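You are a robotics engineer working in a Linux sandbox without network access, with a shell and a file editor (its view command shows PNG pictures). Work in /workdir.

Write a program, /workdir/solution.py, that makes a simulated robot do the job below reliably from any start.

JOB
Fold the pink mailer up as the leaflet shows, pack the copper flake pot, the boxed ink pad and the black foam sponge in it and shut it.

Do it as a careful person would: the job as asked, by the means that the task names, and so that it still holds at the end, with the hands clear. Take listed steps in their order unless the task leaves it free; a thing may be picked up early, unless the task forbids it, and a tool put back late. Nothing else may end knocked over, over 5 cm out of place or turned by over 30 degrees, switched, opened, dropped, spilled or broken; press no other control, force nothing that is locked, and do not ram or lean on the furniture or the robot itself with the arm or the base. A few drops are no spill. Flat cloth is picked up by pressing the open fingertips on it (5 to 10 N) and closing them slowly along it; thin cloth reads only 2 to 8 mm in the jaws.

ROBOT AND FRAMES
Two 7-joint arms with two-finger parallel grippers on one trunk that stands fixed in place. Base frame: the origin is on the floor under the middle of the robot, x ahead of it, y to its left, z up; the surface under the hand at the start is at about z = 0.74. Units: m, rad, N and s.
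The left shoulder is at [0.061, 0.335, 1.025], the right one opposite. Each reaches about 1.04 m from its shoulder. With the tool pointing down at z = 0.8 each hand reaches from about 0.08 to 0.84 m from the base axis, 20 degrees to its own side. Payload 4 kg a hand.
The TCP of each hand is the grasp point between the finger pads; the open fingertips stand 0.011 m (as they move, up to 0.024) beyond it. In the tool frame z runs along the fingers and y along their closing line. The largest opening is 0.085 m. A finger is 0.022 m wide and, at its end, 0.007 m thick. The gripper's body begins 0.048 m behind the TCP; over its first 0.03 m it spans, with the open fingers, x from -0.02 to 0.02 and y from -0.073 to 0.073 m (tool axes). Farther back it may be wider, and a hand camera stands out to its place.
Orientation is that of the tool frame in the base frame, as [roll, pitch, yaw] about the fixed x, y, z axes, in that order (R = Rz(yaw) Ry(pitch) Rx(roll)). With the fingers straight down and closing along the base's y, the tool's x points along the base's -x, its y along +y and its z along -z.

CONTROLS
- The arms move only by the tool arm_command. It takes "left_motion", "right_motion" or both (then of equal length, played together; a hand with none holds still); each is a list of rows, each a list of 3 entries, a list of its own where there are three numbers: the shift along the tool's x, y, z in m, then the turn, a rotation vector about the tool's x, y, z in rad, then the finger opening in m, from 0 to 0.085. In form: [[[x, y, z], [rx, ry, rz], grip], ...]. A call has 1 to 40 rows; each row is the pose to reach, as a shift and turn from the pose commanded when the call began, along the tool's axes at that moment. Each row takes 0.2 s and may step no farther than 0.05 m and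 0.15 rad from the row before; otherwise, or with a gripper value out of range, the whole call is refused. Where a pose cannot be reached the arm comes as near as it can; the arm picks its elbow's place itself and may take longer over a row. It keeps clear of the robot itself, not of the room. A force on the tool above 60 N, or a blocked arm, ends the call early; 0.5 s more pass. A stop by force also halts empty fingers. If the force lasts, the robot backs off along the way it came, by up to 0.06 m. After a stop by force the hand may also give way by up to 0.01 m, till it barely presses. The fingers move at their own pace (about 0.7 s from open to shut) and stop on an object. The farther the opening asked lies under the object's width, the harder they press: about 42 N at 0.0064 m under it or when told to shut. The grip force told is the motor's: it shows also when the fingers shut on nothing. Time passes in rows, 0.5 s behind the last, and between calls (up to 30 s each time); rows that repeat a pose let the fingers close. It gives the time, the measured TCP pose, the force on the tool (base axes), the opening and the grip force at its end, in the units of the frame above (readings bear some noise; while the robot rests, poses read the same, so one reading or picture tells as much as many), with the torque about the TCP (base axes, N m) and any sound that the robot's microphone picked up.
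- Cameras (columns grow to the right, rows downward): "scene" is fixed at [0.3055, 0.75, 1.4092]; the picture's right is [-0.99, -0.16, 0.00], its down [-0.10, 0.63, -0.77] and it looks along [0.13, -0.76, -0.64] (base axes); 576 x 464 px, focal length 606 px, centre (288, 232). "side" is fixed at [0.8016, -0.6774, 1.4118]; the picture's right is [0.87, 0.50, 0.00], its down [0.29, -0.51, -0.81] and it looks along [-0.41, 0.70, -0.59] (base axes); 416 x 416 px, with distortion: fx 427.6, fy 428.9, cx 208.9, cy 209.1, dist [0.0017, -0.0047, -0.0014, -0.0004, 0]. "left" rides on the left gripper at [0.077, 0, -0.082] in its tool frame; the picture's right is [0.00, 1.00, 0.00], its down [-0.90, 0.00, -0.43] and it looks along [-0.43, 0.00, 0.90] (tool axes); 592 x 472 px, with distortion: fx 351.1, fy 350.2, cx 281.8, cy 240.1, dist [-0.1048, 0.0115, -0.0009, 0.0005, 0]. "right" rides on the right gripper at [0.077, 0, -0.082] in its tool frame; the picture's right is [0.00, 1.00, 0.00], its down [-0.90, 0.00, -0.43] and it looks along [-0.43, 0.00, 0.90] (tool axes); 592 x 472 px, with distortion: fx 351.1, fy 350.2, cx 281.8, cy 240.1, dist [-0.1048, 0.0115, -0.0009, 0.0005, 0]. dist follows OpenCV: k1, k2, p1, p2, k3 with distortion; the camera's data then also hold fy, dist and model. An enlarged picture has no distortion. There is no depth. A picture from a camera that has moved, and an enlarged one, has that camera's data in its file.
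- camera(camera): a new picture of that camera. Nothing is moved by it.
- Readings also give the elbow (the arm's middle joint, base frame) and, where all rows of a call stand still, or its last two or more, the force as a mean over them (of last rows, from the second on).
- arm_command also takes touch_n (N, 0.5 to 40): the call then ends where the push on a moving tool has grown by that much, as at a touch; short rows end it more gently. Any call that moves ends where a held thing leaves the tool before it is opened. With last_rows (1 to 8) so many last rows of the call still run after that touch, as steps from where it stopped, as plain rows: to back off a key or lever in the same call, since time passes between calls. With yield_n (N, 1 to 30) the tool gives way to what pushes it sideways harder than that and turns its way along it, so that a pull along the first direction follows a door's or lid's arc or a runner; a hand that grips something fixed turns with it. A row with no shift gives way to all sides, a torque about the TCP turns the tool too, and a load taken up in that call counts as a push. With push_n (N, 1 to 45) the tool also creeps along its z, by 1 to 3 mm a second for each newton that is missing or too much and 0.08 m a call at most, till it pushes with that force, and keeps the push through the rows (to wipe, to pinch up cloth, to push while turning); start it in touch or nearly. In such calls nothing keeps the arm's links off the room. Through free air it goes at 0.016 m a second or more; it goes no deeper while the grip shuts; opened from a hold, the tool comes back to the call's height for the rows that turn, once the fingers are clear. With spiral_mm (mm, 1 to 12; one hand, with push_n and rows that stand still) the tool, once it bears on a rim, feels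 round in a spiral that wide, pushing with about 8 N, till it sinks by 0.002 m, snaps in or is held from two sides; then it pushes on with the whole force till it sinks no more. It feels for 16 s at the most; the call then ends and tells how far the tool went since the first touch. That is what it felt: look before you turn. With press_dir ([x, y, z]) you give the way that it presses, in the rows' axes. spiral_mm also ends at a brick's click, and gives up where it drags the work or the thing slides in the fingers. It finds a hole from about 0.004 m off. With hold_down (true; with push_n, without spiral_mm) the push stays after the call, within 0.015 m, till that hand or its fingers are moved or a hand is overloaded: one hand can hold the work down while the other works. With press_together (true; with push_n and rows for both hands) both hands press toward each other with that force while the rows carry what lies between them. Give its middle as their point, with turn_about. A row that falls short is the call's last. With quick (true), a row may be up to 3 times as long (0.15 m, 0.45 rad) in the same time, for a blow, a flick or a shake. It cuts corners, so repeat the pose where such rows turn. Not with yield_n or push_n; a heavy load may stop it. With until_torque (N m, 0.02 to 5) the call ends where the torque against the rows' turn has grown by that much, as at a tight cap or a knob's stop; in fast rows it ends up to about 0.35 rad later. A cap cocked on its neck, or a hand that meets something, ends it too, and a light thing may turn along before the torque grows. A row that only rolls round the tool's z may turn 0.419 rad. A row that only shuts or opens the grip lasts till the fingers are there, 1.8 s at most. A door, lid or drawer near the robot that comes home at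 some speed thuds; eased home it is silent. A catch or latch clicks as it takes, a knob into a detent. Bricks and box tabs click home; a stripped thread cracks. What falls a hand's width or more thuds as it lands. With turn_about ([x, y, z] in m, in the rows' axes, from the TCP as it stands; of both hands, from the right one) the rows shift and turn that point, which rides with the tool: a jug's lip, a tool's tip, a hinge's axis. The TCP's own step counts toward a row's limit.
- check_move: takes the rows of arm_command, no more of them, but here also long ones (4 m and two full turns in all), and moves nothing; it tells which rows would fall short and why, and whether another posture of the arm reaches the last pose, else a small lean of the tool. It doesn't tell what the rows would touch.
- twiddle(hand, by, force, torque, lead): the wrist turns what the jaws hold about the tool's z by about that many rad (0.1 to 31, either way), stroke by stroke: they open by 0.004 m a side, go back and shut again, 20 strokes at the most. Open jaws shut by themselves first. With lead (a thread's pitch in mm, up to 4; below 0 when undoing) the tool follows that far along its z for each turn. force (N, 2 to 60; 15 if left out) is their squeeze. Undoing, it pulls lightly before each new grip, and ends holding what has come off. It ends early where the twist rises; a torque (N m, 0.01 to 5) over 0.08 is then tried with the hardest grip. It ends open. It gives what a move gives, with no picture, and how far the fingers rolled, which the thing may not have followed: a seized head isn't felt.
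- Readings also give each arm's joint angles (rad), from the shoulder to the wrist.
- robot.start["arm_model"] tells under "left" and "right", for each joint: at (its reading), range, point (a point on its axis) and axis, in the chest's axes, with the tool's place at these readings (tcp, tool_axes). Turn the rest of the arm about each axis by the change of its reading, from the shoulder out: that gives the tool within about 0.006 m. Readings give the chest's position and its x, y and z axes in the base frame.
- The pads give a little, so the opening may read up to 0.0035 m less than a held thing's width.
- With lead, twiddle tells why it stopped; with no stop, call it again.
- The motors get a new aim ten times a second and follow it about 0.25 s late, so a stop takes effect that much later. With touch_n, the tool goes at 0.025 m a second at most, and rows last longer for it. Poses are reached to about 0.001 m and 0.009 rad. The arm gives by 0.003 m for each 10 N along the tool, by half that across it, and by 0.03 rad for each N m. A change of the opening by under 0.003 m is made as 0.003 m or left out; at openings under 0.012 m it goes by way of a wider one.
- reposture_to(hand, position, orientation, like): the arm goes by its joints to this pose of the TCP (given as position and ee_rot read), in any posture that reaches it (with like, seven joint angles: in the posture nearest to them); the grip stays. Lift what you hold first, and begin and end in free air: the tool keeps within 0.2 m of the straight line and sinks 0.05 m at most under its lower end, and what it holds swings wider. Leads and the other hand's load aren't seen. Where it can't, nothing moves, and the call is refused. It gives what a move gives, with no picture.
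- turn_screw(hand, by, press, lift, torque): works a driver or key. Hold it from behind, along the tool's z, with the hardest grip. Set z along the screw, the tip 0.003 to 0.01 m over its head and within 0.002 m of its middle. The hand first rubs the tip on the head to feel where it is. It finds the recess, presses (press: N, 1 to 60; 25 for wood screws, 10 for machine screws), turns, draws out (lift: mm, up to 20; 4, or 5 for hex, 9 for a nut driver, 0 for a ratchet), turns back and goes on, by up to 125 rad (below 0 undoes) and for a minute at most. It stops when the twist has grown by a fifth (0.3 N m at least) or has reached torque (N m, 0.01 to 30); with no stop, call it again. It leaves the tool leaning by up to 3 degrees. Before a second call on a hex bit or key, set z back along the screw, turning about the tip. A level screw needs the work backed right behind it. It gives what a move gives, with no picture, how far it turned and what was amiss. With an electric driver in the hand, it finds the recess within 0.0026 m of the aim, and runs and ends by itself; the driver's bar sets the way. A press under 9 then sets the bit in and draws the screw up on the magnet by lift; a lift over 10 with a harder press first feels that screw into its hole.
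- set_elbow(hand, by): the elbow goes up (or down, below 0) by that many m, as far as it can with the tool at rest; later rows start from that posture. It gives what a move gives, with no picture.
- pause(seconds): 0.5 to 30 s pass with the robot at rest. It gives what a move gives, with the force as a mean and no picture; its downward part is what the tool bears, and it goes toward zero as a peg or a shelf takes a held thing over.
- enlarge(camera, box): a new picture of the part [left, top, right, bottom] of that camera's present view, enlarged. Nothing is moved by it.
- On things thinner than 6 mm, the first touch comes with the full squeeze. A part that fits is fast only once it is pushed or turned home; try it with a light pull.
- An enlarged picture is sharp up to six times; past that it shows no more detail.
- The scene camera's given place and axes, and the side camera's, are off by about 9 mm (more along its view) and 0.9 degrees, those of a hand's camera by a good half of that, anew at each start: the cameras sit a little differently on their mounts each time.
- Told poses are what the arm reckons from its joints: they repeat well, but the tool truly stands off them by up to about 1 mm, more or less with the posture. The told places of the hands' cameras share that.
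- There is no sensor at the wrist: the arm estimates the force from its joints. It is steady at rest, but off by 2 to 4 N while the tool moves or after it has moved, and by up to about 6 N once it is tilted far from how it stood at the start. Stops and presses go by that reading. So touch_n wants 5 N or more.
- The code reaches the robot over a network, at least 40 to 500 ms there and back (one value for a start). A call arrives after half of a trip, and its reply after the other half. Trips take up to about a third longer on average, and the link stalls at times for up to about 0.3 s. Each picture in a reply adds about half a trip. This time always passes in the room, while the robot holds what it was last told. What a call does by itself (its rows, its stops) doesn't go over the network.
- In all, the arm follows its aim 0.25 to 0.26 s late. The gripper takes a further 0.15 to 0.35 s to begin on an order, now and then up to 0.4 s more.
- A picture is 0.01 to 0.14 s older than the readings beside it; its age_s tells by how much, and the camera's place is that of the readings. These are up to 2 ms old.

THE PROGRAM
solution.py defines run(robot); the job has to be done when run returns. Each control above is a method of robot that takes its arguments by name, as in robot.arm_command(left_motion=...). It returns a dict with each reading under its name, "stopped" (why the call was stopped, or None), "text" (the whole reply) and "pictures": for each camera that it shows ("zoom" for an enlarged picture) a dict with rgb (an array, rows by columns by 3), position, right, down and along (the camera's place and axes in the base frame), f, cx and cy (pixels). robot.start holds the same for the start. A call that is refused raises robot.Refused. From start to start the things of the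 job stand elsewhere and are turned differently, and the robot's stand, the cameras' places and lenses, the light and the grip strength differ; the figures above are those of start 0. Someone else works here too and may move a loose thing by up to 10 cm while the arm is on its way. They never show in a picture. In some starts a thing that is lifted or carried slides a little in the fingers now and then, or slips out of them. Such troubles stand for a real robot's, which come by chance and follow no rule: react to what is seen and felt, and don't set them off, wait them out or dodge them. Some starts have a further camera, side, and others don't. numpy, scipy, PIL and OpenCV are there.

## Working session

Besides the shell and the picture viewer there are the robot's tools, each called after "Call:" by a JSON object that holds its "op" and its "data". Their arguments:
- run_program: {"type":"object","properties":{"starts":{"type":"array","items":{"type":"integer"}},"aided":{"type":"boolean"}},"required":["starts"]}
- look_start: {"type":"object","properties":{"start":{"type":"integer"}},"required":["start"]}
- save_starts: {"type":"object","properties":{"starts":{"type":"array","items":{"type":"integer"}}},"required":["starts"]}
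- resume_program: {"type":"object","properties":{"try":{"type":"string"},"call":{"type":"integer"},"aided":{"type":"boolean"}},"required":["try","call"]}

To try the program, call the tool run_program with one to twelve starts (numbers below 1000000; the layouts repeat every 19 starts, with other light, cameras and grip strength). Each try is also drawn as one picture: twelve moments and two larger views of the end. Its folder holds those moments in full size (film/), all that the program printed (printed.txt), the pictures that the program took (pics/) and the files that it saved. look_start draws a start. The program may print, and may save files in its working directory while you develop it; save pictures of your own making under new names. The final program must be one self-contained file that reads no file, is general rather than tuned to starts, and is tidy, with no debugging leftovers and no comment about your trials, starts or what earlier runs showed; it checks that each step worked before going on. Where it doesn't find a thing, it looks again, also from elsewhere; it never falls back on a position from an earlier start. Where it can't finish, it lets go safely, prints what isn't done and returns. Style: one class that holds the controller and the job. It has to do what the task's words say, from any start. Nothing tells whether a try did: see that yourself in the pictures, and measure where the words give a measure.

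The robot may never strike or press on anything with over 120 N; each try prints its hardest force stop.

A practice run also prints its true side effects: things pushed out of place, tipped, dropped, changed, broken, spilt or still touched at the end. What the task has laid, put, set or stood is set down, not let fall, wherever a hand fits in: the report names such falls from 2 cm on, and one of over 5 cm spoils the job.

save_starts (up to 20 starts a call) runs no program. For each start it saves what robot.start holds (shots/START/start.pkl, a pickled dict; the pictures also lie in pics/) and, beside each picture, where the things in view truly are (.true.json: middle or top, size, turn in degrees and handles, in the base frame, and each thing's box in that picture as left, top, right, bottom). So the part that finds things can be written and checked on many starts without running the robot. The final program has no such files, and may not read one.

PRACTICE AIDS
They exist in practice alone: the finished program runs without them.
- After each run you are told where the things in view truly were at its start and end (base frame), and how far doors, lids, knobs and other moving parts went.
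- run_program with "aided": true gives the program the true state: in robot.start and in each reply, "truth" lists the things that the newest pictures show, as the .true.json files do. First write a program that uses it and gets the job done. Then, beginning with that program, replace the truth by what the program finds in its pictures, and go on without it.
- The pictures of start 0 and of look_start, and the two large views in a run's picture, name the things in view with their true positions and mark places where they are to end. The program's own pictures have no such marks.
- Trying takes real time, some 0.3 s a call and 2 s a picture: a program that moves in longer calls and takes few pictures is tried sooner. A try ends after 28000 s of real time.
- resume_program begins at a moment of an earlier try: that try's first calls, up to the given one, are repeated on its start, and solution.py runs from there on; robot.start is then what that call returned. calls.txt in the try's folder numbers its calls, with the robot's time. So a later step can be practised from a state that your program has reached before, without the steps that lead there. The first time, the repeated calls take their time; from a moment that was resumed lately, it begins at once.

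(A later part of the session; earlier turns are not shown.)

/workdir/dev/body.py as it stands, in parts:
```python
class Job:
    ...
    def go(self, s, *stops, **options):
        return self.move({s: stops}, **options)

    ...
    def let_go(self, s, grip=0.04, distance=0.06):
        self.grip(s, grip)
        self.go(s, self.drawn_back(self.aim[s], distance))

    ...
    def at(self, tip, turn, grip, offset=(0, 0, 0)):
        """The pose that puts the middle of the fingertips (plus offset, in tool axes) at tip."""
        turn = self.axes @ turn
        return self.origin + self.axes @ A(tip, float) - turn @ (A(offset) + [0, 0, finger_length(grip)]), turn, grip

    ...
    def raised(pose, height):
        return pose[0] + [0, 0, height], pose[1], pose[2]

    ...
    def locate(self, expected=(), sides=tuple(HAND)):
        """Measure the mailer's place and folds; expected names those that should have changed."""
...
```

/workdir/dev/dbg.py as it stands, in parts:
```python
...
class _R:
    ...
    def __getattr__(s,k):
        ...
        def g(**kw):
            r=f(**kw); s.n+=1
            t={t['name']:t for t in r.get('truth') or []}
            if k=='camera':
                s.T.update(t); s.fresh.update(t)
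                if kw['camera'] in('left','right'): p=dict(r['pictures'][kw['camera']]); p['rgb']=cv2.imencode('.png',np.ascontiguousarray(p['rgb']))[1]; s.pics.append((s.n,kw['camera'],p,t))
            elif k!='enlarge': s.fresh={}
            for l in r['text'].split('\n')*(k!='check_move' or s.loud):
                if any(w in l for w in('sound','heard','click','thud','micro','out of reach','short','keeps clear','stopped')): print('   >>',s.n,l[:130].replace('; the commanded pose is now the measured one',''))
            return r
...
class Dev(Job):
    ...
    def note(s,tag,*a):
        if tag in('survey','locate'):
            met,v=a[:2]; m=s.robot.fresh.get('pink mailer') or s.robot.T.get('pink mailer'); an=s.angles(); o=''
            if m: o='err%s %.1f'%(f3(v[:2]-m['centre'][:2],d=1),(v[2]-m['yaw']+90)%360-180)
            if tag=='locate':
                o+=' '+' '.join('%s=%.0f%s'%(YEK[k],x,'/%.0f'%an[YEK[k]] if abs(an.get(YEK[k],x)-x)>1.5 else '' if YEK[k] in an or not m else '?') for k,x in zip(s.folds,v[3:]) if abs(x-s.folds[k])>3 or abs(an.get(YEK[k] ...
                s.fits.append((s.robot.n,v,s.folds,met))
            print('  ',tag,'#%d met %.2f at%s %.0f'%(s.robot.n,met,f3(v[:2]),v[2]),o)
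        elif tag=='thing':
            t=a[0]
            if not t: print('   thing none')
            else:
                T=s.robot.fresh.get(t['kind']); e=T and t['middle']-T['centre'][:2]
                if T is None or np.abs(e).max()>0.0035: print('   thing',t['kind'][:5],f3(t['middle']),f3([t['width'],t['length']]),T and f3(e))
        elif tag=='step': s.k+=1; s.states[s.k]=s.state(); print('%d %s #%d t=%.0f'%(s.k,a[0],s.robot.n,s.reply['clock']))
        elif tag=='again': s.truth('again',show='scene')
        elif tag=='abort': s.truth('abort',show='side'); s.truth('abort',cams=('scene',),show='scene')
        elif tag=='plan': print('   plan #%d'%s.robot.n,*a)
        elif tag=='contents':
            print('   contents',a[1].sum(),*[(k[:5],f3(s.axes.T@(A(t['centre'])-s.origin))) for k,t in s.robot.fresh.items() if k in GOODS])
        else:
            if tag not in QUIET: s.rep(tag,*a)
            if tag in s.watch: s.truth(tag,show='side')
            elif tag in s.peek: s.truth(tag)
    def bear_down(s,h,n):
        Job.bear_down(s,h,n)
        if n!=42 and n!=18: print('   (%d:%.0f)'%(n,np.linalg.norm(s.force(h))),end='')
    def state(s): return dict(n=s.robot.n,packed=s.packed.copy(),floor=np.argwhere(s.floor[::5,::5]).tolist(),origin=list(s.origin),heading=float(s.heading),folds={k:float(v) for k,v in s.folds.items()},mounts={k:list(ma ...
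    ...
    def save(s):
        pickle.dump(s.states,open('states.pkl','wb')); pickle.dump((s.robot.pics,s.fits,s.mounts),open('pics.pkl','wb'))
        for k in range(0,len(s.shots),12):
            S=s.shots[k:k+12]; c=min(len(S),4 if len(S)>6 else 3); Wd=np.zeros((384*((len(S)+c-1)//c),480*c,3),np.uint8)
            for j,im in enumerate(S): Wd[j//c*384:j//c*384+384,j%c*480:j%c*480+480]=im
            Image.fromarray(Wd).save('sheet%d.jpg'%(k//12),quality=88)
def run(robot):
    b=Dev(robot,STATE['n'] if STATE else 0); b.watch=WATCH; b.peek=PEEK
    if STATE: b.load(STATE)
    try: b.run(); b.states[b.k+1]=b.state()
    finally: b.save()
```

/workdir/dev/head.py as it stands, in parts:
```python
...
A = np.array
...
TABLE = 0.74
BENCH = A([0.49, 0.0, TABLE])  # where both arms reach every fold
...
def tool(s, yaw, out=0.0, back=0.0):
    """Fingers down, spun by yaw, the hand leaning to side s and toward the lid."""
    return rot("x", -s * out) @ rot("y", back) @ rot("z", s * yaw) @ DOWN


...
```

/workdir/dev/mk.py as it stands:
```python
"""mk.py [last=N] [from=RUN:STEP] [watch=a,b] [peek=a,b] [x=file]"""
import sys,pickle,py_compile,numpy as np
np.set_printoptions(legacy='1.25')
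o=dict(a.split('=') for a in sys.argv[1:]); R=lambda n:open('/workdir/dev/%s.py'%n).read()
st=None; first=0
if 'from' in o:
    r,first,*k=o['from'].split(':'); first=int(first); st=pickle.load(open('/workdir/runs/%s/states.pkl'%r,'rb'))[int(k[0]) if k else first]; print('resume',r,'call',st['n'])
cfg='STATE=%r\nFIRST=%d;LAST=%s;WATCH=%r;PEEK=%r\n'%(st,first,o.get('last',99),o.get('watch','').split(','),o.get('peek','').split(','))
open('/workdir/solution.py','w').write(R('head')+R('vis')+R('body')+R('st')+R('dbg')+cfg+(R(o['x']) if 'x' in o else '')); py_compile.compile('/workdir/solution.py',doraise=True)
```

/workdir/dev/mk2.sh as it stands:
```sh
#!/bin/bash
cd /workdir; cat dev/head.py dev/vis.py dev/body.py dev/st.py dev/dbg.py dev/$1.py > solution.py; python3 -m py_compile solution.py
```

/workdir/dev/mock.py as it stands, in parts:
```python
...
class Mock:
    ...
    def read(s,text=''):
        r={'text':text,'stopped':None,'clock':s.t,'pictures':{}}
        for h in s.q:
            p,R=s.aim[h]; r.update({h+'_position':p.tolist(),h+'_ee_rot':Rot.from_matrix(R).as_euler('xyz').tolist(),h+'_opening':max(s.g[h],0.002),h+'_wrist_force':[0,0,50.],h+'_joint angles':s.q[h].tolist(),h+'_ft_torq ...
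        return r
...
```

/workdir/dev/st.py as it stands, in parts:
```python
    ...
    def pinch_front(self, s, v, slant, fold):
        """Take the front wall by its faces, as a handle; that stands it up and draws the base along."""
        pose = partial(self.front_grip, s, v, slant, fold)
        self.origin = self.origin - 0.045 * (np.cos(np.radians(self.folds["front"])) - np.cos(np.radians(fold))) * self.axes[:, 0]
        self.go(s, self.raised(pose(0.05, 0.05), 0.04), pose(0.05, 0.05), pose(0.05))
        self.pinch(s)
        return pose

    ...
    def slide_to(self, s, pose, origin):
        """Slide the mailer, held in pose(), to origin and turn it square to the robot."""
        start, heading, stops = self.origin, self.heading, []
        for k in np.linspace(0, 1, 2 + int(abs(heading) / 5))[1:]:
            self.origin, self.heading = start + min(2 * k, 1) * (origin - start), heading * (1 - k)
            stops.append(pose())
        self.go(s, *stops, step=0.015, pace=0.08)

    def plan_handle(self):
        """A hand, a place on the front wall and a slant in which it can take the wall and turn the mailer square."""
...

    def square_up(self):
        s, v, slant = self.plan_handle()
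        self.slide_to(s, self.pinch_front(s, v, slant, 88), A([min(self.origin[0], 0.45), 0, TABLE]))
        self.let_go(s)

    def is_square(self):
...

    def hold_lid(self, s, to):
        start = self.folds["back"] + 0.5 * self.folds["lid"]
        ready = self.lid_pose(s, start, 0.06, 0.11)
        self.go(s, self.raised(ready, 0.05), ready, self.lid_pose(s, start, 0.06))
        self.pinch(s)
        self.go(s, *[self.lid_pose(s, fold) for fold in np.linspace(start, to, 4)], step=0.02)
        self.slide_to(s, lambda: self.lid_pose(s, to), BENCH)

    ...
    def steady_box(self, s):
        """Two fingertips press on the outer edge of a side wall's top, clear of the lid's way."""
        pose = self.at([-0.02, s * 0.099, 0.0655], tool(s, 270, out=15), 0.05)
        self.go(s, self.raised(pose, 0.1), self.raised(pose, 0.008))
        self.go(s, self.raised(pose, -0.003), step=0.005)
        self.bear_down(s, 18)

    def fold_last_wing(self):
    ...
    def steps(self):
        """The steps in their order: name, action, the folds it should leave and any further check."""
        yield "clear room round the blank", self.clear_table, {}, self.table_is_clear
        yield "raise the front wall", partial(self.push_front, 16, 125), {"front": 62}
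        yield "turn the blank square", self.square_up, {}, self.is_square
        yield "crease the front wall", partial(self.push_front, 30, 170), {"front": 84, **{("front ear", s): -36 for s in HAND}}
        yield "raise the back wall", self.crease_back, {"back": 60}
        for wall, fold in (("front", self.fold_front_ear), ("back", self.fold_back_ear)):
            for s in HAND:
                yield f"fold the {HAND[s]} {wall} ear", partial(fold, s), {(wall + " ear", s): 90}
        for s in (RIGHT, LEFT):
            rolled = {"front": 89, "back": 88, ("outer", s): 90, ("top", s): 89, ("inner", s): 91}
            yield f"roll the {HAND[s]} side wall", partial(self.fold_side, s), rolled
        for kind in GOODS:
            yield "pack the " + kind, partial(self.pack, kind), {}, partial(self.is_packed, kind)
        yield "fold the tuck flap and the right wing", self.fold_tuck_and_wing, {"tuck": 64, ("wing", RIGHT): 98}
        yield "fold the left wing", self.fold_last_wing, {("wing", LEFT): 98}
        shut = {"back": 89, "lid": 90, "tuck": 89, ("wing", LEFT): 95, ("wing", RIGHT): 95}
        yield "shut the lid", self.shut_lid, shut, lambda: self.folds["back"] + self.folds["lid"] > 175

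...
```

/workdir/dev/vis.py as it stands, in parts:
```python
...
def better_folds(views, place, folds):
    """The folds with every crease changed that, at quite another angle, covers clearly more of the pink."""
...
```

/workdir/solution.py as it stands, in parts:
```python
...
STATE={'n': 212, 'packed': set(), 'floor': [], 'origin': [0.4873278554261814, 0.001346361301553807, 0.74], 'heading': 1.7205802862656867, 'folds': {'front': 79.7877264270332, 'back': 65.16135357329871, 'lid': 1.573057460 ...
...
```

View /workdir/runs/063_start7/film.png

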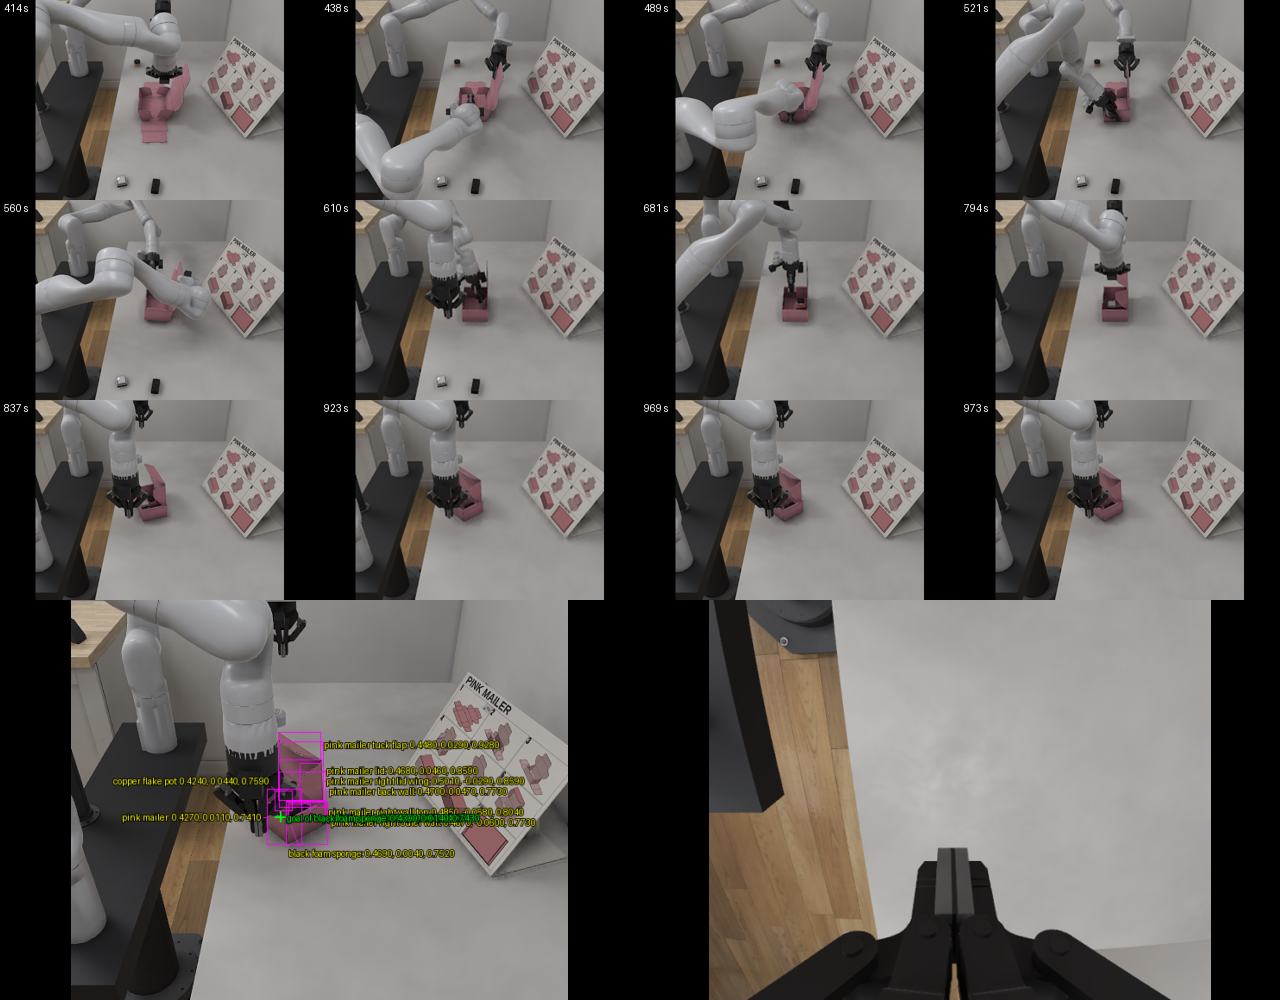

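```bash
cd /workdir
python3 - <<'E'
s=open('dev/st.py').read()
s=s.replace('''        pose = self.at([-0.02, s * 0.099, 0.0655], tool(s, 270, out=15), 0.05)
        self.go(s, self.raised(pose, 0.1), self.raised(pose, 0.008))
        self.go(s, self.raised(pose, -0.003), step=0.005)
        self.bear_down(s, 18)
''','''        self.recentre()
        pose = self.at([-0.003, s * 0.099, 0.0655], tool(s, 270, out=15), 0.075)
        self.go(s, self.raised(pose, 0.1), self.raised(pose, 0.008))
        self.go(s, self.raised(pose, -0.006), step=0.005)
        self.bear_down(s, 38)
''')
s=s.replace('''    def square_up(self):
        s, v, slant = self.plan_handle()
        self.slide_to(s, self.pinch_front(s, v, slant, 88), A([min(self.origin[0], 0.45), 0, TABLE]))
        self.let_go(s)
''','''    def square_up(self, x):
        s, v, slant = self.plan_handle()
        self.slide_to(s, self.pinch_front(s, v, slant, 88), A([x, 0, TABLE]))
        self.let_go(s)

    def recentre(self):
        """Bring the open mailer back to the bench if it has been pushed askew."""
        if self.folds["lid"] < 20 and (abs(self.heading) > 9 or np.linalg.norm(self.origin - BENCH) > 0.04):
            self.square_up(BENCH[0])
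            self.locate()
''')
s=s.replace('''"turn the blank square", self.square_up, {}''','''"turn the blank square", lambda: self.square_up(np.clip(self.origin[0], 0.39, 0.45)), {}''')
s=s.replace('''    def hold_lid(self, s, to):
''','''    def hold_lid(self, s, to):
        self.recentre()
''')
s=s.replace('{"tuck": 64, ','{"tuck": 56, ')
open('dev/st.py','w').write(s)
d=open('dev/dbg.py').read()
d=d.replace("if n!=42 and n!=18:","if n!=42 and n!=38:")
open('dev/dbg.py','w').write(d)
E
python3 dev/mk.py from=063_start7:16 peek=wing watch=lid75,home
```

```text
resume 063_start7 call 408
```

Call:
{"op": "resume_program", "data": {"try": "063_start7", "call": 408, "aided": true}}

```text
start 7: the program ran to its end; ended at 884 s after 40 calls; force stops 0; side effects: none; picture: runs/064_start7/film.png
truly, at the start (base frame, m): pink mailer middle [0.531, -0.001, 0.741], turned 111.0 degrees; copper flake pot middle [0.393, 0.274, 0.756], turned -165.0 degrees; pink mailer inside top [0.528, -0.002, 0.743], turned 111.0 degrees; boxed ink pad middle [0.404, -0.306, 0.751], turned -76.0 degrees; black foam sponge middle [0.489, -0.265, 0.749]; pink mailer right inner wall middle [0.463, 0.181, 0.741], turned to 0.0 degrees (shut 90.0, open 0.0); pink mailer right wall top middle [0.475, 0.149, 0.741], turned to 0.0 degrees (shut 90.0, open 0.0); pink mailer right outer wall middle [0.487, 0.116, 0.741], turned to -0.0 degrees (shut 90.0, open 0.0); pink mailer right front ear middle [0.572, 0.137, 0.741], turned to -0.0 degrees (shut 90.0, open 0.0); pink mailer right back ear middle [0.41, 0.076, 0.741], turned to 0.0 degrees (shut 90.0, open 0.0); pink mailer front wall middle [0.613, 0.03, 0.741], turned to 0.0 degrees (shut 90.0,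 open 0.0); pink mailer left lid wing middle [0.405, -0.161, 0.741], turned to 0.0 degrees (shut 90.0, open 0.0); pink mailer left back ear middle [0.491, -0.139, 0.741], turned to 0.0 degrees (shut 90.0, open 0.0); pink mailer left inner wall middle [0.6, -0.182, 0.741], turned to 0.0 degrees (shut 90.0, open 0.0); pink mailer left wall top middle [0.588, -0.15, 0.741], turned to 0.0 degrees (shut 90.0, open 0.0); pink mailer back wall middle [0.449, -0.032, 0.741], turned to -0.0 degrees (shut 90.0, open 0.0)
truly, at the end (base frame, m): pink mailer left wall top middle [0.498, 0.094, 0.805], turned to 87.9 degrees (shut 90.0, open 0.0); pink mailer right wall top middle [0.499, -0.086, 0.804], turned to 93.2 degrees (shut 90.0, open 0.0); pink mailer left outer wall middle [0.498, 0.097, 0.773], turned to 89.6 degrees (shut 90.0, open 0.0); pink mailer left inner wall middle [0.498, 0.09, 0.774], turned to 91.5 degrees (shut 90.0, open 0.0); pink mailer left lid wing middle [0.499, 0.083, 0.781], turned to 96.7 degrees (shut 90.0, open 0.0); pink mailer right outer wall middle [0.499, -0.09, 0.773], turned to 89.6 degrees (shut 90.0, open 0.0); pink mailer right inner wall middle [0.499, -0.083, 0.773], turned to 86.2 degrees (shut 90.0, open 0.0); pink mailer right lid wing middle [0.499, -0.074, 0.781], turned to 99.5 degrees (shut 90.0, open 0.0); pink mailer lid middle [0.499, 0.004, 0.804], turned to 89.5 degrees (shut 90.0, open 0.0); pink mailer tuck flap middle [0.444, 0.004, 0.775], turned to 90.1 degrees (shut 90.0, open 0.0); pink mailer front wall middle [0.441, 0.004, 0.773], turned to 89.2 degrees (shut 90.0, open 0.0)
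truly, parts that move: pink mailer right inner wall turns from 90 (shut) to 0 (open) degrees: 0 at the start, 0 to 123.9 on the way, 86.2 at the end; pink mailer right wall top turns from 90 (shut) to 0 (open) degrees: 0 at the start, 0 to 94.5 on the way, 93.2 at the end; pink mailer right outer wall turns from 90 (shut) to 0 (open) degrees: -0 at the start, -0 to 94.6 on the way, 89.6 at the end; pink mailer right front ear turns from 90 (shut) to 0 (open) degrees: -0 at the start, -0 to 110.4 on the way, 89.5 at the end; pink mailer right back ear turns from 90 (shut) to 0 (open) degrees: 0 at the start, 0 to 123.4 on the way, 89.5 at the end; pink mailer front wall turns from 90 (shut) to 0 (open) degrees: 0 at the start, 0 to 89.5 on the way, 89.2 at the end; pink mailer left lid wing turns from 90 (shut) to 0 (open) degrees: 0 at the start, -2.4 to 172 on the way, 96.7 at the end; pink mailer left back ear turns from 90 (shut) to 0 (open) degrees: 0 at the start, 0 to 90.1 on the way, 89.5 at the end
16 fold the left wing #408 t=797
   wing #416 l[55 44 130] e[1 1 2] F[4 8 2] g8.4
  #418 wing Lbe=90 Li=92 Lt=88 Lw=172 Rbe=90 Rfe=90 Ri=86 Ro=90 Rt=93 Rw=100 tuck=57 ('[3 -0 2]', 0, 0)
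   >> 420 stopped in row 5 (right hand): the held thing left the tool
   locate #425 met 0.97 at[495 2] 0 err[-0.9 0.5] 0.4 tuck=53/57 Lw=100/97 Rt=88/93 Ri=91/86
17 shut the lid #426 t=840
   lid75 #433 l[-29 30 84] e[1 -0 2] F[3 1 4] g42.0 r[-1 -97 60] e[2 2 19] F[-3 -1 36] g79.6
  #436 lid75 F=90 Lfe=90 Lt=88 Lw=97 Rfe=90 Ri=86 Ro=90 Rt=93 Rw=100 lid=70 tuck=103 ('[3 1 1]', 0, 0)
   home #437 l[-49 30 65] e[-0 0 1] F[3 1 3] g60.4 r[-1 -97 60] e[2 2 19] F[-3 -0 36] g79.6
  #440 home F=89 Lfe=90 Lt=88 Lw=97 Rfe=90 Ri=86 Ro=90 Rt=93 Rw=100 lid=90 tuck=90 ('[3 1 1]', 0, 0)
   >> 442 stopped in row 5 (right hand): the held thing left the tool
   locate #447 met 1.00 at[497 5] 0 err[-1.0 1.0] 0.1 lid=90 tuck=89 Lw=95/97 Rt=87/93 Ri=91/86 Rw=95/100
The mailer is folded, packed and shut.
```

```bash
cd /workdir && python3 - <<'E'
d=open('dev/dbg.py').read()
d=d.replace('''    b=Dev(robot,STATE''','''    import sys; out=sys.stdout; sys.stdout=open('log.txt','w',buffering=1)
    b=Dev(robot,STATE''')
d=d.replace("    finally: b.save()","    finally:\n        b.save(); sys.stdout.close(); sys.stdout=out; L=open('log.txt').read().split('\\n'); print(sum('again' in l for l in L),'again;',L[-2][:70])")
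open('dev/dbg.py','w').write(d)
E
cat > dev/lg.sh <<'E'
#!/bin/bash
# lg.sh RUN : compact view of troubles in each start's log
for d in /workdir/runs/$1_start*; do echo "== $(basename $d)"; python3 - $d/log.txt <<'P'
import sys,re
L=open(sys.argv[1]).read().split('\n'); step=''; shown=None; out=[]
for k,l in enumerate(L):
    if re.match(r'\d+ ',l): step=l; continue
    m=re.search(r'met ([\d.]+)',l)
    if '(28:' in l or (re.search(r'^ +\(\d\d:',l)):
        f=re.findall(r'\(\d\d:(\d+)\)',l); out.append('[%s%s]'%(','.join(f),' click' if 'click' in l else '')); continue
    if 'click' in l: out.append('[click]'); continue
    if 'again' in l or 'While' in l or 'Stopped' in l or 'abort' in l or 'thud' in l or 'force' in l or (m and float(m[1])<0.75) or 'thing none' in l or 'out of reach' in l and 'row 1 (' not in l:
        if shown!=step: print(' ',step); shown=step
        print('  ',re.sub(r'\s+',' ',l)[:170])
print('  ',*out,L[-2][:40] if len(L)>1 else '',step[-8:])
P
done
E
chmod +x dev/lg.sh; python3 dev/mk.py
```

```text
(no output)
```

Call:
{"op": "run_program", "data": {"starts": [0,1,2,4,5,6,9,11,13,16,17,18], "aided": true}}

```text
start 0: the program ran to its end; ended at 202 s after 106 calls; force stops 0; side effects: none; picture: runs/065_start0/film.png
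truly, at the start (base frame, m): pink mailer middle [0.384, -0.021, 0.741], turned -110.0 degrees; copper flake pot middle [0.349, 0.314, 0.756], turned 162.0 degrees; pink mailer inside top [0.388, -0.022, 0.743], turned -110.0 degrees; boxed ink pad middle [0.294, -0.332, 0.751], turned 137.0 degrees; black foam sponge middle [0.456, -0.274, 0.749]; pink mailer left outer wall middle [0.427, 0.097, 0.741], turned to -0.0 degrees (shut 90.0, open 0.0); pink mailer left wall top middle [0.439, 0.13, 0.741], turned to 0.0 degrees (shut 90.0, open 0.0); pink mailer left inner wall middle [0.451, 0.162, 0.741], turned to 0.0 degrees (shut 90.0, open 0.0); pink mailer left back ear middle [0.505, 0.058, 0.741], turned to 0.0 degrees (shut 90.0, open 0.0); pink mailer left front ear middle [0.342, 0.117, 0.741], turned to -0.0 degrees (shut 90.0, open 0.0); pink mailer back wall middle [0.467, -0.051, 0.741], turned to -0.0 degrees (shut 90.0, open 0.0); pink mailer left lid wing middle [0.584, 0.018, 0.741], turned to 0.0 degrees (shut 90.0, open 0.0); pink mailer right lid wing middle [0.512, -0.179, 0.741], turned to 0.0 degrees (shut 90.0, open 0.0); pink mailer front wall middle [0.302, 0.01, 0.741], turned to 0.0 degrees (shut 90.0, open 0.0); pink mailer right back ear middle [0.426, -0.158, 0.741], turned to 0.0 degrees (shut 90.0, open 0.0); pink mailer lid middle [0.548, -0.08, 0.741], turned to -0.0 degrees (shut 90.0, open 0.0)
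truly, at the end (base frame, m): pink mailer middle [0.394, -0.021, 0.742], turned -112.0 degrees; copper flake pot middle [0.36, 0.418, 0.756], turned 162.0 degrees; pink mailer inside top [0.398, -0.023, 0.743], turned -112.0 degrees; boxed ink pad middle [0.36, -0.42, 0.751], turned 137.0 degrees; black foam sponge middle [0.48, -0.441, 0.749]; pink mailer right inner wall middle [0.323, -0.202, 0.742], turned to 0.0 degrees (shut 90.0, open 0.0); pink mailer right back ear middle [0.433, -0.16, 0.742], turned to 0.4 degrees (shut 90.0, open 0.0); pink mailer right lid wing middle [0.518, -0.183, 0.742], turned to 0.0 degrees (shut 90.0, open 0.0); pink mailer left inner wall middle [0.466, 0.159, 0.742], turned to -0.0 degrees (shut 90.0, open 0.0); pink mailer right wall top middle [0.336, -0.17, 0.742], turned to 0.0 degrees (shut 90.0, open 0.0); pink mailer left front ear middle [0.37, 0.112, 0.767], turned to 0.0 degrees (shut 90.0, open 0.0); pink mailer right outer wall middle [0.349, -0.137, 0.742], turned to 0.4 degrees (shut 90.0, open 0.0); pink mailer left wall top middle [0.453, 0.128, 0.742], turned to -0.0 degrees (shut 90.0, open 0.0); pink mailer left outer wall middle [0.44, 0.095, 0.742], turned to 0.2 degrees (shut 90.0, open 0.0); pink mailer right front ear middle [0.285, -0.102, 0.767], turned to 0.0 degrees (shut 90.0, open 0.0); pink mailer lid middle [0.557, -0.085, 0.742], turned to -0.0 degrees (shut 90.0, open 0.0)
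truly, parts that move: pink mailer left outer wall turns from 90 (shut) to 0 (open) degrees: -0 at the start, -0 to 0.2 on the way, 0.2 at the end; pink mailer left wall top turns from 90 (shut) to 0 (open) degrees: 0 at the start, 0 to 0 on the way, -0 at the end; pink mailer left inner wall turns from 90 (shut) to 0 (open) degrees: 0 at the start, 0 to 0 on the way, -0 at the end; pink mailer left back ear turns from 90 (shut) to 0 (open) degrees: 0 at the start, 0 to 0 on the way, 0 at the end; pink mailer left front ear turns from 90 (shut) to 0 (open) degrees: -0 at the start, -0 to -0 on the way, 0 at the end; pink mailer back wall turns from 90 (shut) to 0 (open) degrees: -0 at the start, -0 to -0 on the way, 0 at the end; pink mailer left lid wing turns from 90 (shut) to 0 (open) degrees: 0 at the start, 0 to 0 on the way, 0 at the end; pink mailer right lid wing turns from 90 (shut) to 0 (open) degrees: 0 at the start, 0 to 0 on the way, 0 at the end
0 again; Stopped: out of reach, approached as far as the arm can: row 1 (row 1:

start 1: the program ran to its end; ended at 816 s after 370 calls; force stops 0; side effects: none; picture: runs/065_start1/film.png
truly, at the start (base frame, m): pink mailer middle [0.463, 0.064, 0.741], turned -85.0 degrees; copper flake pot middle [0.45, 0.391, 0.756], turned -172.0 degrees; pink mailer inside top [0.467, 0.065, 0.743], turned -85.0 degrees; boxed ink pad middle [0.396, -0.233, 0.751], turned 68.0 degrees; black foam sponge middle [0.531, -0.199, 0.749]; pink mailer left wall top middle [0.45, 0.224, 0.741], turned to 0.0 degrees (shut 90.0, open 0.0); pink mailer left inner wall middle [0.447, 0.258, 0.741], turned to 0.0 degrees (shut 90.0, open 0.0); pink mailer left outer wall middle [0.453, 0.189, 0.741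], turned to -0.0 degrees (shut 90.0, open 0.0); pink mailer left back ear middle [0.54, 0.186, 0.741], turned to 0.0 degrees (shut 90.0, open 0.0); pink mailer left front ear middle [0.367, 0.172, 0.741], turned to -0.0 degrees (shut 90.0, open 0.0); pink mailer left lid wing middle [0.628, 0.184, 0.741], turned to 0.0 degrees (shut 90.0, open 0.0); pink mailer back wall middle [0.551, 0.072, 0.741], turned to -0.0 degrees (shut 90.0, open 0.0); pink mailer right inner wall middle [0.479, -0.129, 0.741], turned to 0.0 degrees (shut 90.0, open 0.0); pink mailer right wall top middle [0.476, -0.095, 0.741], turned to 0.0 degrees (shut 90.0, open 0.0); pink mailer lid middle [0.637, 0.079, 0.741], turned to -0.0 degrees (shut 90.0, open 0.0); pink mailer front wall middle [0.376, 0.057, 0.741], turned to 0.0 degrees (shut 90.0, open 0.0)
truly, at the end (base frame, m): pink mailer middle [0.498, 0.004, 0.741], turned -89.0 degrees; copper flake pot middle [0.522, 0.028, 0.759], turned 91.0 degrees; pink mailer inside top [0.502, 0.004, 0.743], turned -89.0 degrees; boxed ink pad middle [0.479, 0.017, 0.754], turned 90.0 degrees; black foam sponge middle [0.521, -0.026, 0.752]; pink mailer left wall top middle [0.497, 0.094, 0.805], turned to 86.5 degrees (shut 90.0, open 0.0); pink mailer right wall top middle [0.499, -0.086, 0.804], turned to 91.0 degrees (shut 90.0, open 0.0); pink mailer left front ear middle [0.465, 0.094, 0.772], turned to 89.5 degrees (shut 90.0, open 0.0); pink mailer left outer wall middle [0.497, 0.097, 0.773], turned to 89.6 degrees (shut 90.0, open 0.0); pink mailer right front ear middle [0.467, -0.087, 0.772], turned to 89.5 degrees (shut 90.0, open 0.0); pink mailer left lid wing middle [0.497, 0.084, 0.782], turned to 95.4 degrees (shut 90.0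, open 0.0); pink mailer left inner wall middle [0.497, 0.09, 0.774], turned to 92.8 degrees (shut 90.0, open 0.0); pink mailer right outer wall middle [0.499, -0.09, 0.773], turned to 89.6 degrees (shut 90.0, open 0.0); pink mailer right lid wing middle [0.498, -0.076, 0.782], turned to 95.4 degrees (shut 90.0, open 0.0); pink mailer right inner wall middle [0.499, -0.083, 0.773], turned to 88.4 degrees (shut 90.0, open 0.0); pink mailer left back ear middle [0.528, 0.094, 0.771], turned to 89.5 degrees (shut 90.0, open 0.0)
truly, parts that move: pink mailer left wall top turns from 90 (shut) to 0 (open) degrees: 0 at the start, 0 to 98.1 on the way, 86.5 at the end; pink mailer left inner wall turns from 90 (shut) to 0 (open) degrees: 0 at the start, 0 to 107.7 on the way, 92.8 at the end; pink mailer left outer wall turns from 90 (shut) to 0 (open) degrees: -0 at the start, -0 to 90.4 on the way, 89.6 at the end; pink mailer left back ear turns from 90 (shut) to 0 (open) degrees: 0 at the start, -1.4 to 172 on the way, 89.5 at the end; pink mailer left front ear turns from 90 (shut) to 0 (open) degrees: -0 at the start, -33.5 to 172 on the way, 89.5 at the end; pink mailer left lid wing turns from 90 (shut) to 0 (open) degrees: 0 at the start, -2.3 to 172 on the way, 95.4 at the end; pink mailer back wall turns from 90 (shut) to 0 (open) degrees: -0 at the start, -0.2 to 136.3 on the way, 91 at the end; pink mailer right inner wall turns from 90 (shut) to 0 (open) degrees: 0 at the start, 0 to 123.6 on the way, 88.4 at the end
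0 again; The mailer is folded, packed and shut.

start 2: the program ran to its end; ended at 1014 s after 488 calls; force stops 0; side effects: none; picture: runs/065_start2/film.png
truly, at the start (base frame, m): pink mailer middle [0.55, -0.003, 0.741], turned -101.0 degrees; copper flake pot middle [0.427, 0.214, 0.756], turned -142.0 degrees; pink mailer inside top [0.554, -0.004, 0.743], turned -101.0 degrees; boxed ink pad middle [0.495, -0.313, 0.751], turned -121.0 degrees; black foam sponge middle [0.571, -0.321, 0.749]; pink mailer left outer wall middle [0.573, 0.12, 0.741], turned to -0.0 degrees (shut 90.0, open 0.0); pink mailer left front ear middle [0.486, 0.126, 0.741], turned to -0.0 degrees (shut 90.0, open 0.0); pink mailer left wall top middle [0.58, 0.154, 0.741], turned to 0.0 degrees (shut 90.0, open 0.0); pink mailer left inner wall middle [0.586, 0.188, 0.741], turned to 0.0 degrees (shut 90.0, open 0.0); pink mailer front wall middle [0.464, 0.014, 0.741], turned to 0.0 degrees (shut 90.0, open 0.0); pink mailer left back ear middle [0.656, 0.094, 0.741], turned to 0.0 degrees (shut 90.0, open 0.0); pink mailer back wall middle [0.636, -0.019, 0.741], turned to -0.0 degrees (shut 90.0, open 0.0); pink mailer right inner wall middle [0.513, -0.194, 0.741], turned to 0.0 degrees (shut 90.0, open 0.0); pink mailer right wall top middle [0.52, -0.16, 0.741], turned to 0.0 degrees (shut 90.0, open 0.0); pink mailer left lid wing middle [0.741, 0.068, 0.741], turned to 0.0 degrees (shut 90.0, open 0.0); pink mailer right outer wall middle [0.526, -0.126, 0.741], turned to -0.0 degrees (shut 90.0, open 0.0)
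truly, at the end (base frame, m): pink mailer middle [0.499, 0.007, 0.741], turned -90.0 degrees; copper flake pot middle [0.515, 0.032, 0.759], turned -179.0 degrees; boxed ink pad middle [0.477, 0.019, 0.754], turned -90.0 degrees; pink mailer left lid wing middle [0.496, 0.087, 0.819], turned to 94.8 degrees (shut 90.0, open 0.0); pink mailer left wall top middle [0.499, 0.097, 0.805], turned to 86.5 degrees (shut 90.0, open 0.0); pink mailer right lid wing middle [0.495, -0.074, 0.819], turned to 94.8 degrees (shut 90.0, open 0.0); pink mailer right wall top middle [0.498, -0.084, 0.804], turned to 90.8 degrees (shut 90.0, open 0.0); pink mailer left outer wall middle [0.499, 0.1, 0.773], turned to 89.6 degrees (shut 90.0, open 0.0); pink mailer left inner wall middle [0.499, 0.093, 0.774], turned to 92.8 degrees (shut 90.0, open 0.0); pink mailer right outer wall middle [0.498, -0.087, 0.773], turned to 89.6 degrees (shut 90.0, open 0.0); pink mailer tuck flap middle [0.439, 0.007, 0.867], turned to 43.6 degrees (shut 90.0, open 0.0); pink mailer lid middle [0.51, 0.006, 0.838], turned to 51.9 degrees (shut 90.0, open 0.0); pink mailer front wall middle [0.442, 0.007, 0.773], turned to 89.7 degrees (shut 90.0, open 0.0)
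truly, parts that move: pink mailer left outer wall turns from 90 (shut) to 0 (open) degrees: -0 at the start, -0 to 90.4 on the way, 89.6 at the end; pink mailer left front ear turns from 90 (shut) to 0 (open) degrees: -0 at the start, -34.3 to 172 on the way, 89.5 at the end; pink mailer left wall top turns from 90 (shut) to 0 (open) degrees: 0 at the start, 0 to 98.5 on the way, 86.5 at the end; pink mailer left inner wall turns from 90 (shut) to 0 (open) degrees: 0 at the start, 0 to 107.9 on the way, 92.8 at the end; pink mailer front wall turns from 90 (shut) to 0 (open) degrees: 0 at the start, 0 to 150.2 on the way, 89.7 at the end; pink mailer left back ear turns from 90 (shut) to 0 (open) degrees: 0 at the start, -1.4 to 172 on the way, 89.5 at the end; pink mailer back wall turns from 90 (shut) to 0 (open) degrees: -0 at the start, -0.2 to 136.1 on the way, 91.1 at the end; pink mailer right inner wall turns from 90 (shut) to 0 (open) degrees: 0 at the start, 0 to 122.6 on the way, 88.5 at the end
6 again; Stopped: could not shut the lid. Not done: shut the lid

start 4: the program ran to its end; ended at 1079 s after 434 calls; force stops 0; side effects: none; picture: runs/065_start4/film.png
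truly, at the start (base frame, m): pink mailer middle [0.545, -0.068, 0.741], turned -105.0 degrees; copper flake pot middle [0.484, 0.289, 0.756], turned 171.0 degrees; pink mailer inside top [0.548, -0.069, 0.743], turned -105.0 degrees; boxed ink pad middle [0.432, -0.32, 0.751], turned -36.0 degrees; black foam sponge middle [0.615, -0.355, 0.749]; pink mailer left inner wall middle [0.593, 0.119, 0.741], turned to 0.0 degrees (shut 90.0, open 0.0); pink mailer left wall top middle [0.585, 0.086, 0.741], turned to 0.0 degrees (shut 90.0, open 0.0); pink mailer left front ear middle [0.49, 0.065, 0.741], turned to -0.0 degrees (shut 90.0, open 0.0); pink mailer left outer wall middle [0.576, 0.053, 0.741], turned to -0.0 degrees (shut 90.0, open 0.0); pink mailer right inner wall middle [0.496, -0.256, 0.741], turned to 0.0 degrees (shut 90.0, open 0.0); pink mailer right wall top middle [0.504, -0.223, 0.741], turned to 0.0 degrees (shut 90.0, open 0.0); pink mailer left back ear middle [0.657, 0.021, 0.741], turned to 0.0 degrees (shut 90.0, open 0.0); pink mailer right outer wall middle [0.513, -0.189, 0.741], turned to -0.0 degrees (shut 90.0, open 0.0); pink mailer right front ear middle [0.432, -0.158, 0.741], turned to -0.0 degrees (shut 90.0, open 0.0); pink mailer front wall middle [0.46, -0.046, 0.741], turned to 0.0 degrees (shut 90.0, open 0.0); pink mailer right back ear middle [0.6, -0.202, 0.741], turned to 0.0 degrees (shut 90.0, open 0.0)
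truly, at the end (base frame, m): pink mailer middle [0.504, 0.006, 0.741], turned -90.0 degrees; copper flake pot middle [0.528, 0.03, 0.759], turned 90.0 degrees; boxed ink pad middle [0.482, 0.02, 0.754], turned 0.0 degrees; pink mailer left lid wing middle [0.501, 0.085, 0.819], turned to 96.5 degrees (shut 90.0, open 0.0); pink mailer left wall top middle [0.504, 0.096, 0.805], turned to 84.7 degrees (shut 90.0, open 0.0); pink mailer right lid wing middle [0.501, -0.073, 0.819], turned to 97.2 degrees (shut 90.0, open 0.0); pink mailer right wall top middle [0.504, -0.084, 0.804], turned to 92.5 degrees (shut 90.0, open 0.0); pink mailer left outer wall middle [0.504, 0.099, 0.773], turned to 89.6 degrees (shut 90.0, open 0.0); pink mailer left inner wall middle [0.504, 0.092, 0.774], turned to 94.6 degrees (shut 90.0, open 0.0); pink mailer right outer wall middle [0.504, -0.088, 0.773], turned to 89.6 degrees (shut 90.0, open 0.0); pink mailer tuck flap middle [0.444, 0.006, 0.866], turned to 45.1 degrees (shut 90.0, open 0.0); pink mailer lid middle [0.515, 0.006, 0.837], turned to 52.3 degrees (shut 90.0, open 0.0); pink mailer front wall middle [0.447, 0.006, 0.773], turned to 89.8 degrees (shut 90.0, open 0.0)
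truly, parts that move: pink mailer left inner wall turns from 90 (shut) to 0 (open) degrees: 0 at the start, 0 to 107 on the way, 94.6 at the end; pink mailer left wall top turns from 90 (shut) to 0 (open) degrees: 0 at the start, 0 to 98.1 on the way, 84.7 at the end; pink mailer left front ear turns from 90 (shut) to 0 (open) degrees: -0 at the start, -35.5 to 172 on the way, 89.5 at the end; pink mailer left outer wall turns from 90 (shut) to 0 (open) degrees: -0 at the start, -0 to 90.4 on the way, 89.6 at the end; pink mailer right inner wall turns from 90 (shut) to 0 (open) degrees: 0 at the start, 0 to 116.4 on the way, 86.9 at the end; pink mailer right wall top turns from 90 (shut) to 0 (open) degrees: 0 at the start, 0 to 93.8 on the way, 92.5 at the end; pink mailer left back ear turns from 90 (shut) to 0 (open) degrees: 0 at the start, -1.3 to 172 on the way, 89.5 at the end; pink mailer right outer wall turns from 90 (shut) to 0 (open) degrees: -0 at the start, -0 to 93.4 on the way, 89.6 at the end
4 again; Stopped: could not shut the lid. Not done: shut the lid

start 5: the program ran to its end; ended at 807 s after 369 calls; force stops 0; side effects: none; picture: runs/065_start5/film.png
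truly, at the start (base frame, m): pink mailer middle [0.49, 0.059, 0.741], turned -66.0 degrees; copper flake pot middle [0.413, 0.369, 0.756], turned 44.0 degrees; pink mailer inside top [0.494, 0.061, 0.743], turned -66.0 degrees; boxed ink pad middle [0.415, -0.223, 0.751], turned 173.0 degrees; black foam sponge middle [0.549, -0.234, 0.749]; pink mailer left lid wing middle [0.607, 0.226, 0.741], turned to 0.0 degrees (shut 90.0, open 0.0); pink mailer left back ear middle [0.522, 0.199, 0.741], turned to 0.0 degrees (shut 90.0, open 0.0); pink mailer left inner wall middle [0.411, 0.236, 0.741], turned to 0.0 degrees (shut 90.0, open 0.0); pink mailer left wall top middle [0.425, 0.205, 0.741], turned to 0.0 degrees (shut 90.0, open 0.0); pink mailer left outer wall middle [0.439, 0.173, 0.741], turned to -0.0 degrees (shut 90.0, open 0.0); pink mailer right inner wall middle [0.57, -0.118, 0.741], turned to 0.0 degrees (shut 90.0, open 0.0); pink mailer right wall top middle [0.556, -0.087, 0.741], turned to 0.0 degrees (shut 90.0, open 0.0); pink mailer lid middle [0.65, 0.13, 0.741], turned to -0.0 degrees (shut 90.0, open 0.0); pink mailer right front ear middle [0.458, -0.081, 0.741], turned to -0.0 degrees (shut 90.0, open 0.0); pink mailer back wall middle [0.571, 0.095, 0.741], turned to -0.0 degrees (shut 90.0, open 0.0); pink mailer right outer wall middle [0.541, -0.055, 0.741], turned to -0.0 degrees (shut 90.0, open 0.0)
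truly, at the end (base frame, m): pink mailer middle [0.496, 0.002, 0.741], turned -90.0 degrees; copper flake pot middle [0.52, 0.025, 0.759], turned 0.0 degrees; pink mailer inside top [0.5, 0.002, 0.743], turned -90.0 degrees; boxed ink pad middle [0.476, 0.014, 0.754], turned -90.0 degrees; black foam sponge middle [0.519, -0.031, 0.752]; pink mailer left wall top middle [0.496, 0.092, 0.805], turned to 87.5 degrees (shut 90.0, open 0.0); pink mailer right wall top middle [0.496, -0.089, 0.804], turned to 93.4 degrees (shut 90.0, open 0.0); pink mailer left front ear middle [0.464, 0.092, 0.772], turned to 89.5 degrees (shut 90.0, open 0.0); pink mailer left outer wall middle [0.496, 0.095, 0.773], turned to 89.6 degrees (shut 90.0, open 0.0); pink mailer right front ear middle [0.464, -0.088, 0.772], turned to 89.5 degrees (shut 90.0, open 0.0); pink mailer right outer wall middle [0.496, -0.092, 0.773], turned to 89.6 degrees (shut 90.0, open 0.0); pink mailer left inner wall middle [0.496, 0.088, 0.774], turned to 91.8 degrees (shut 90.0, open 0.0); pink mailer left lid wing middle [0.496, 0.082, 0.781], turned to 95.0 degrees (shut 90.0, open 0.0); pink mailer right inner wall middle [0.496, -0.085, 0.773], turned to 85.9 degrees (shut 90.0, open 0.0); pink mailer right lid wing middle [0.496, -0.078, 0.781], turned to 95.1 degrees (shut 90.0, open 0.0); pink mailer left back ear middle [0.527, 0.092, 0.771], turned to 89.5 degrees (shut 90.0, open 0.0)
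truly, parts that move: pink mailer left lid wing turns from 90 (shut) to 0 (open) degrees: 0 at the start, -2.4 to 172 on the way, 95 at the end; pink mailer left back ear turns from 90 (shut) to 0 (open) degrees: 0 at the start, -1.3 to 172 on the way, 89.5 at the end; pink mailer left inner wall turns from 90 (shut) to 0 (open) degrees: 0 at the start, 0 to 107.8 on the way, 91.8 at the end; pink mailer left wall top turns from 90 (shut) to 0 (open) degrees: 0 at the start, 0 to 99.5 on the way, 87.5 at the end; pink mailer left outer wall turns from 90 (shut) to 0 (open) degrees: -0 at the start, -0.1 to 90.4 on the way, 89.6 at the end; pink mailer right inner wall turns from 90 (shut) to 0 (open) degrees: 0 at the start, 0 to 122.7 on the way, 85.9 at the end; pink mailer right wall top turns from 90 (shut) to 0 (open) degrees: 0 at the start, 0 to 94.8 on the way, 93.4 at the end; pink mailer lid turns from 90 (shut) to 0 (open) degrees: -0 at the start, -3.9 to 89.8 on the way, 89.8 at the end
0 again; The mailer is folded, packed and shut.

start 6: the program ran to its end; ended at 915 s after 422 calls; force stops 0; side effects: none; picture: runs/065_start6/film.png
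truly, at the start (base frame, m): pink mailer middle [0.542, -0.06, 0.741], turned -48.0 degrees; copper flake pot middle [0.501, 0.26, 0.756], turned 159.0 degrees; pink mailer inside top [0.545, -0.058, 0.743], turned -48.0 degrees; boxed ink pad middle [0.452, -0.386, 0.751], turned 104.0 degrees; black foam sponge middle [0.588, -0.396, 0.749]; pink mailer left inner wall middle [0.411, 0.083, 0.741], turned to 0.0 degrees (shut 90.0, open 0.0); pink mailer left wall top middle [0.434, 0.058, 0.741], turned to 0.0 degrees (shut 90.0, open 0.0); pink mailer right front ear middle [0.556, -0.204, 0.741], turned to -0.0 degrees (shut 90.0, open 0.0); pink mailer left outer wall middle [0.458, 0.032, 0.741], turned to -0.0 degrees (shut 90.0, open 0.0); pink mailer left back ear middle [0.528, 0.083, 0.741], turned to 0.0 degrees (shut 90.0, open 0.0); pink mailer front wall middle [0.477, -0.119, 0.741], turned to 0.0 degrees (shut 90.0, open 0.0); pink mailer left lid wing middle [0.6, 0.135, 0.741], turned to 0.0 degrees (shut 90.0, open 0.0); pink mailer left front ear middle [0.401, -0.034, 0.741], turned to -0.0 degrees (shut 90.0, open 0.0); pink mailer right outer wall middle [0.626, -0.153, 0.741], turned to -0.0 degrees (shut 90.0, open 0.0); pink mailer right wall top middle [0.65, -0.178, 0.741], turned to 0.0 degrees (shut 90.0, open 0.0); pink mailer right inner wall middle [0.673, -0.204, 0.741], turned to 0.0 degrees (shut 90.0, open 0.0)
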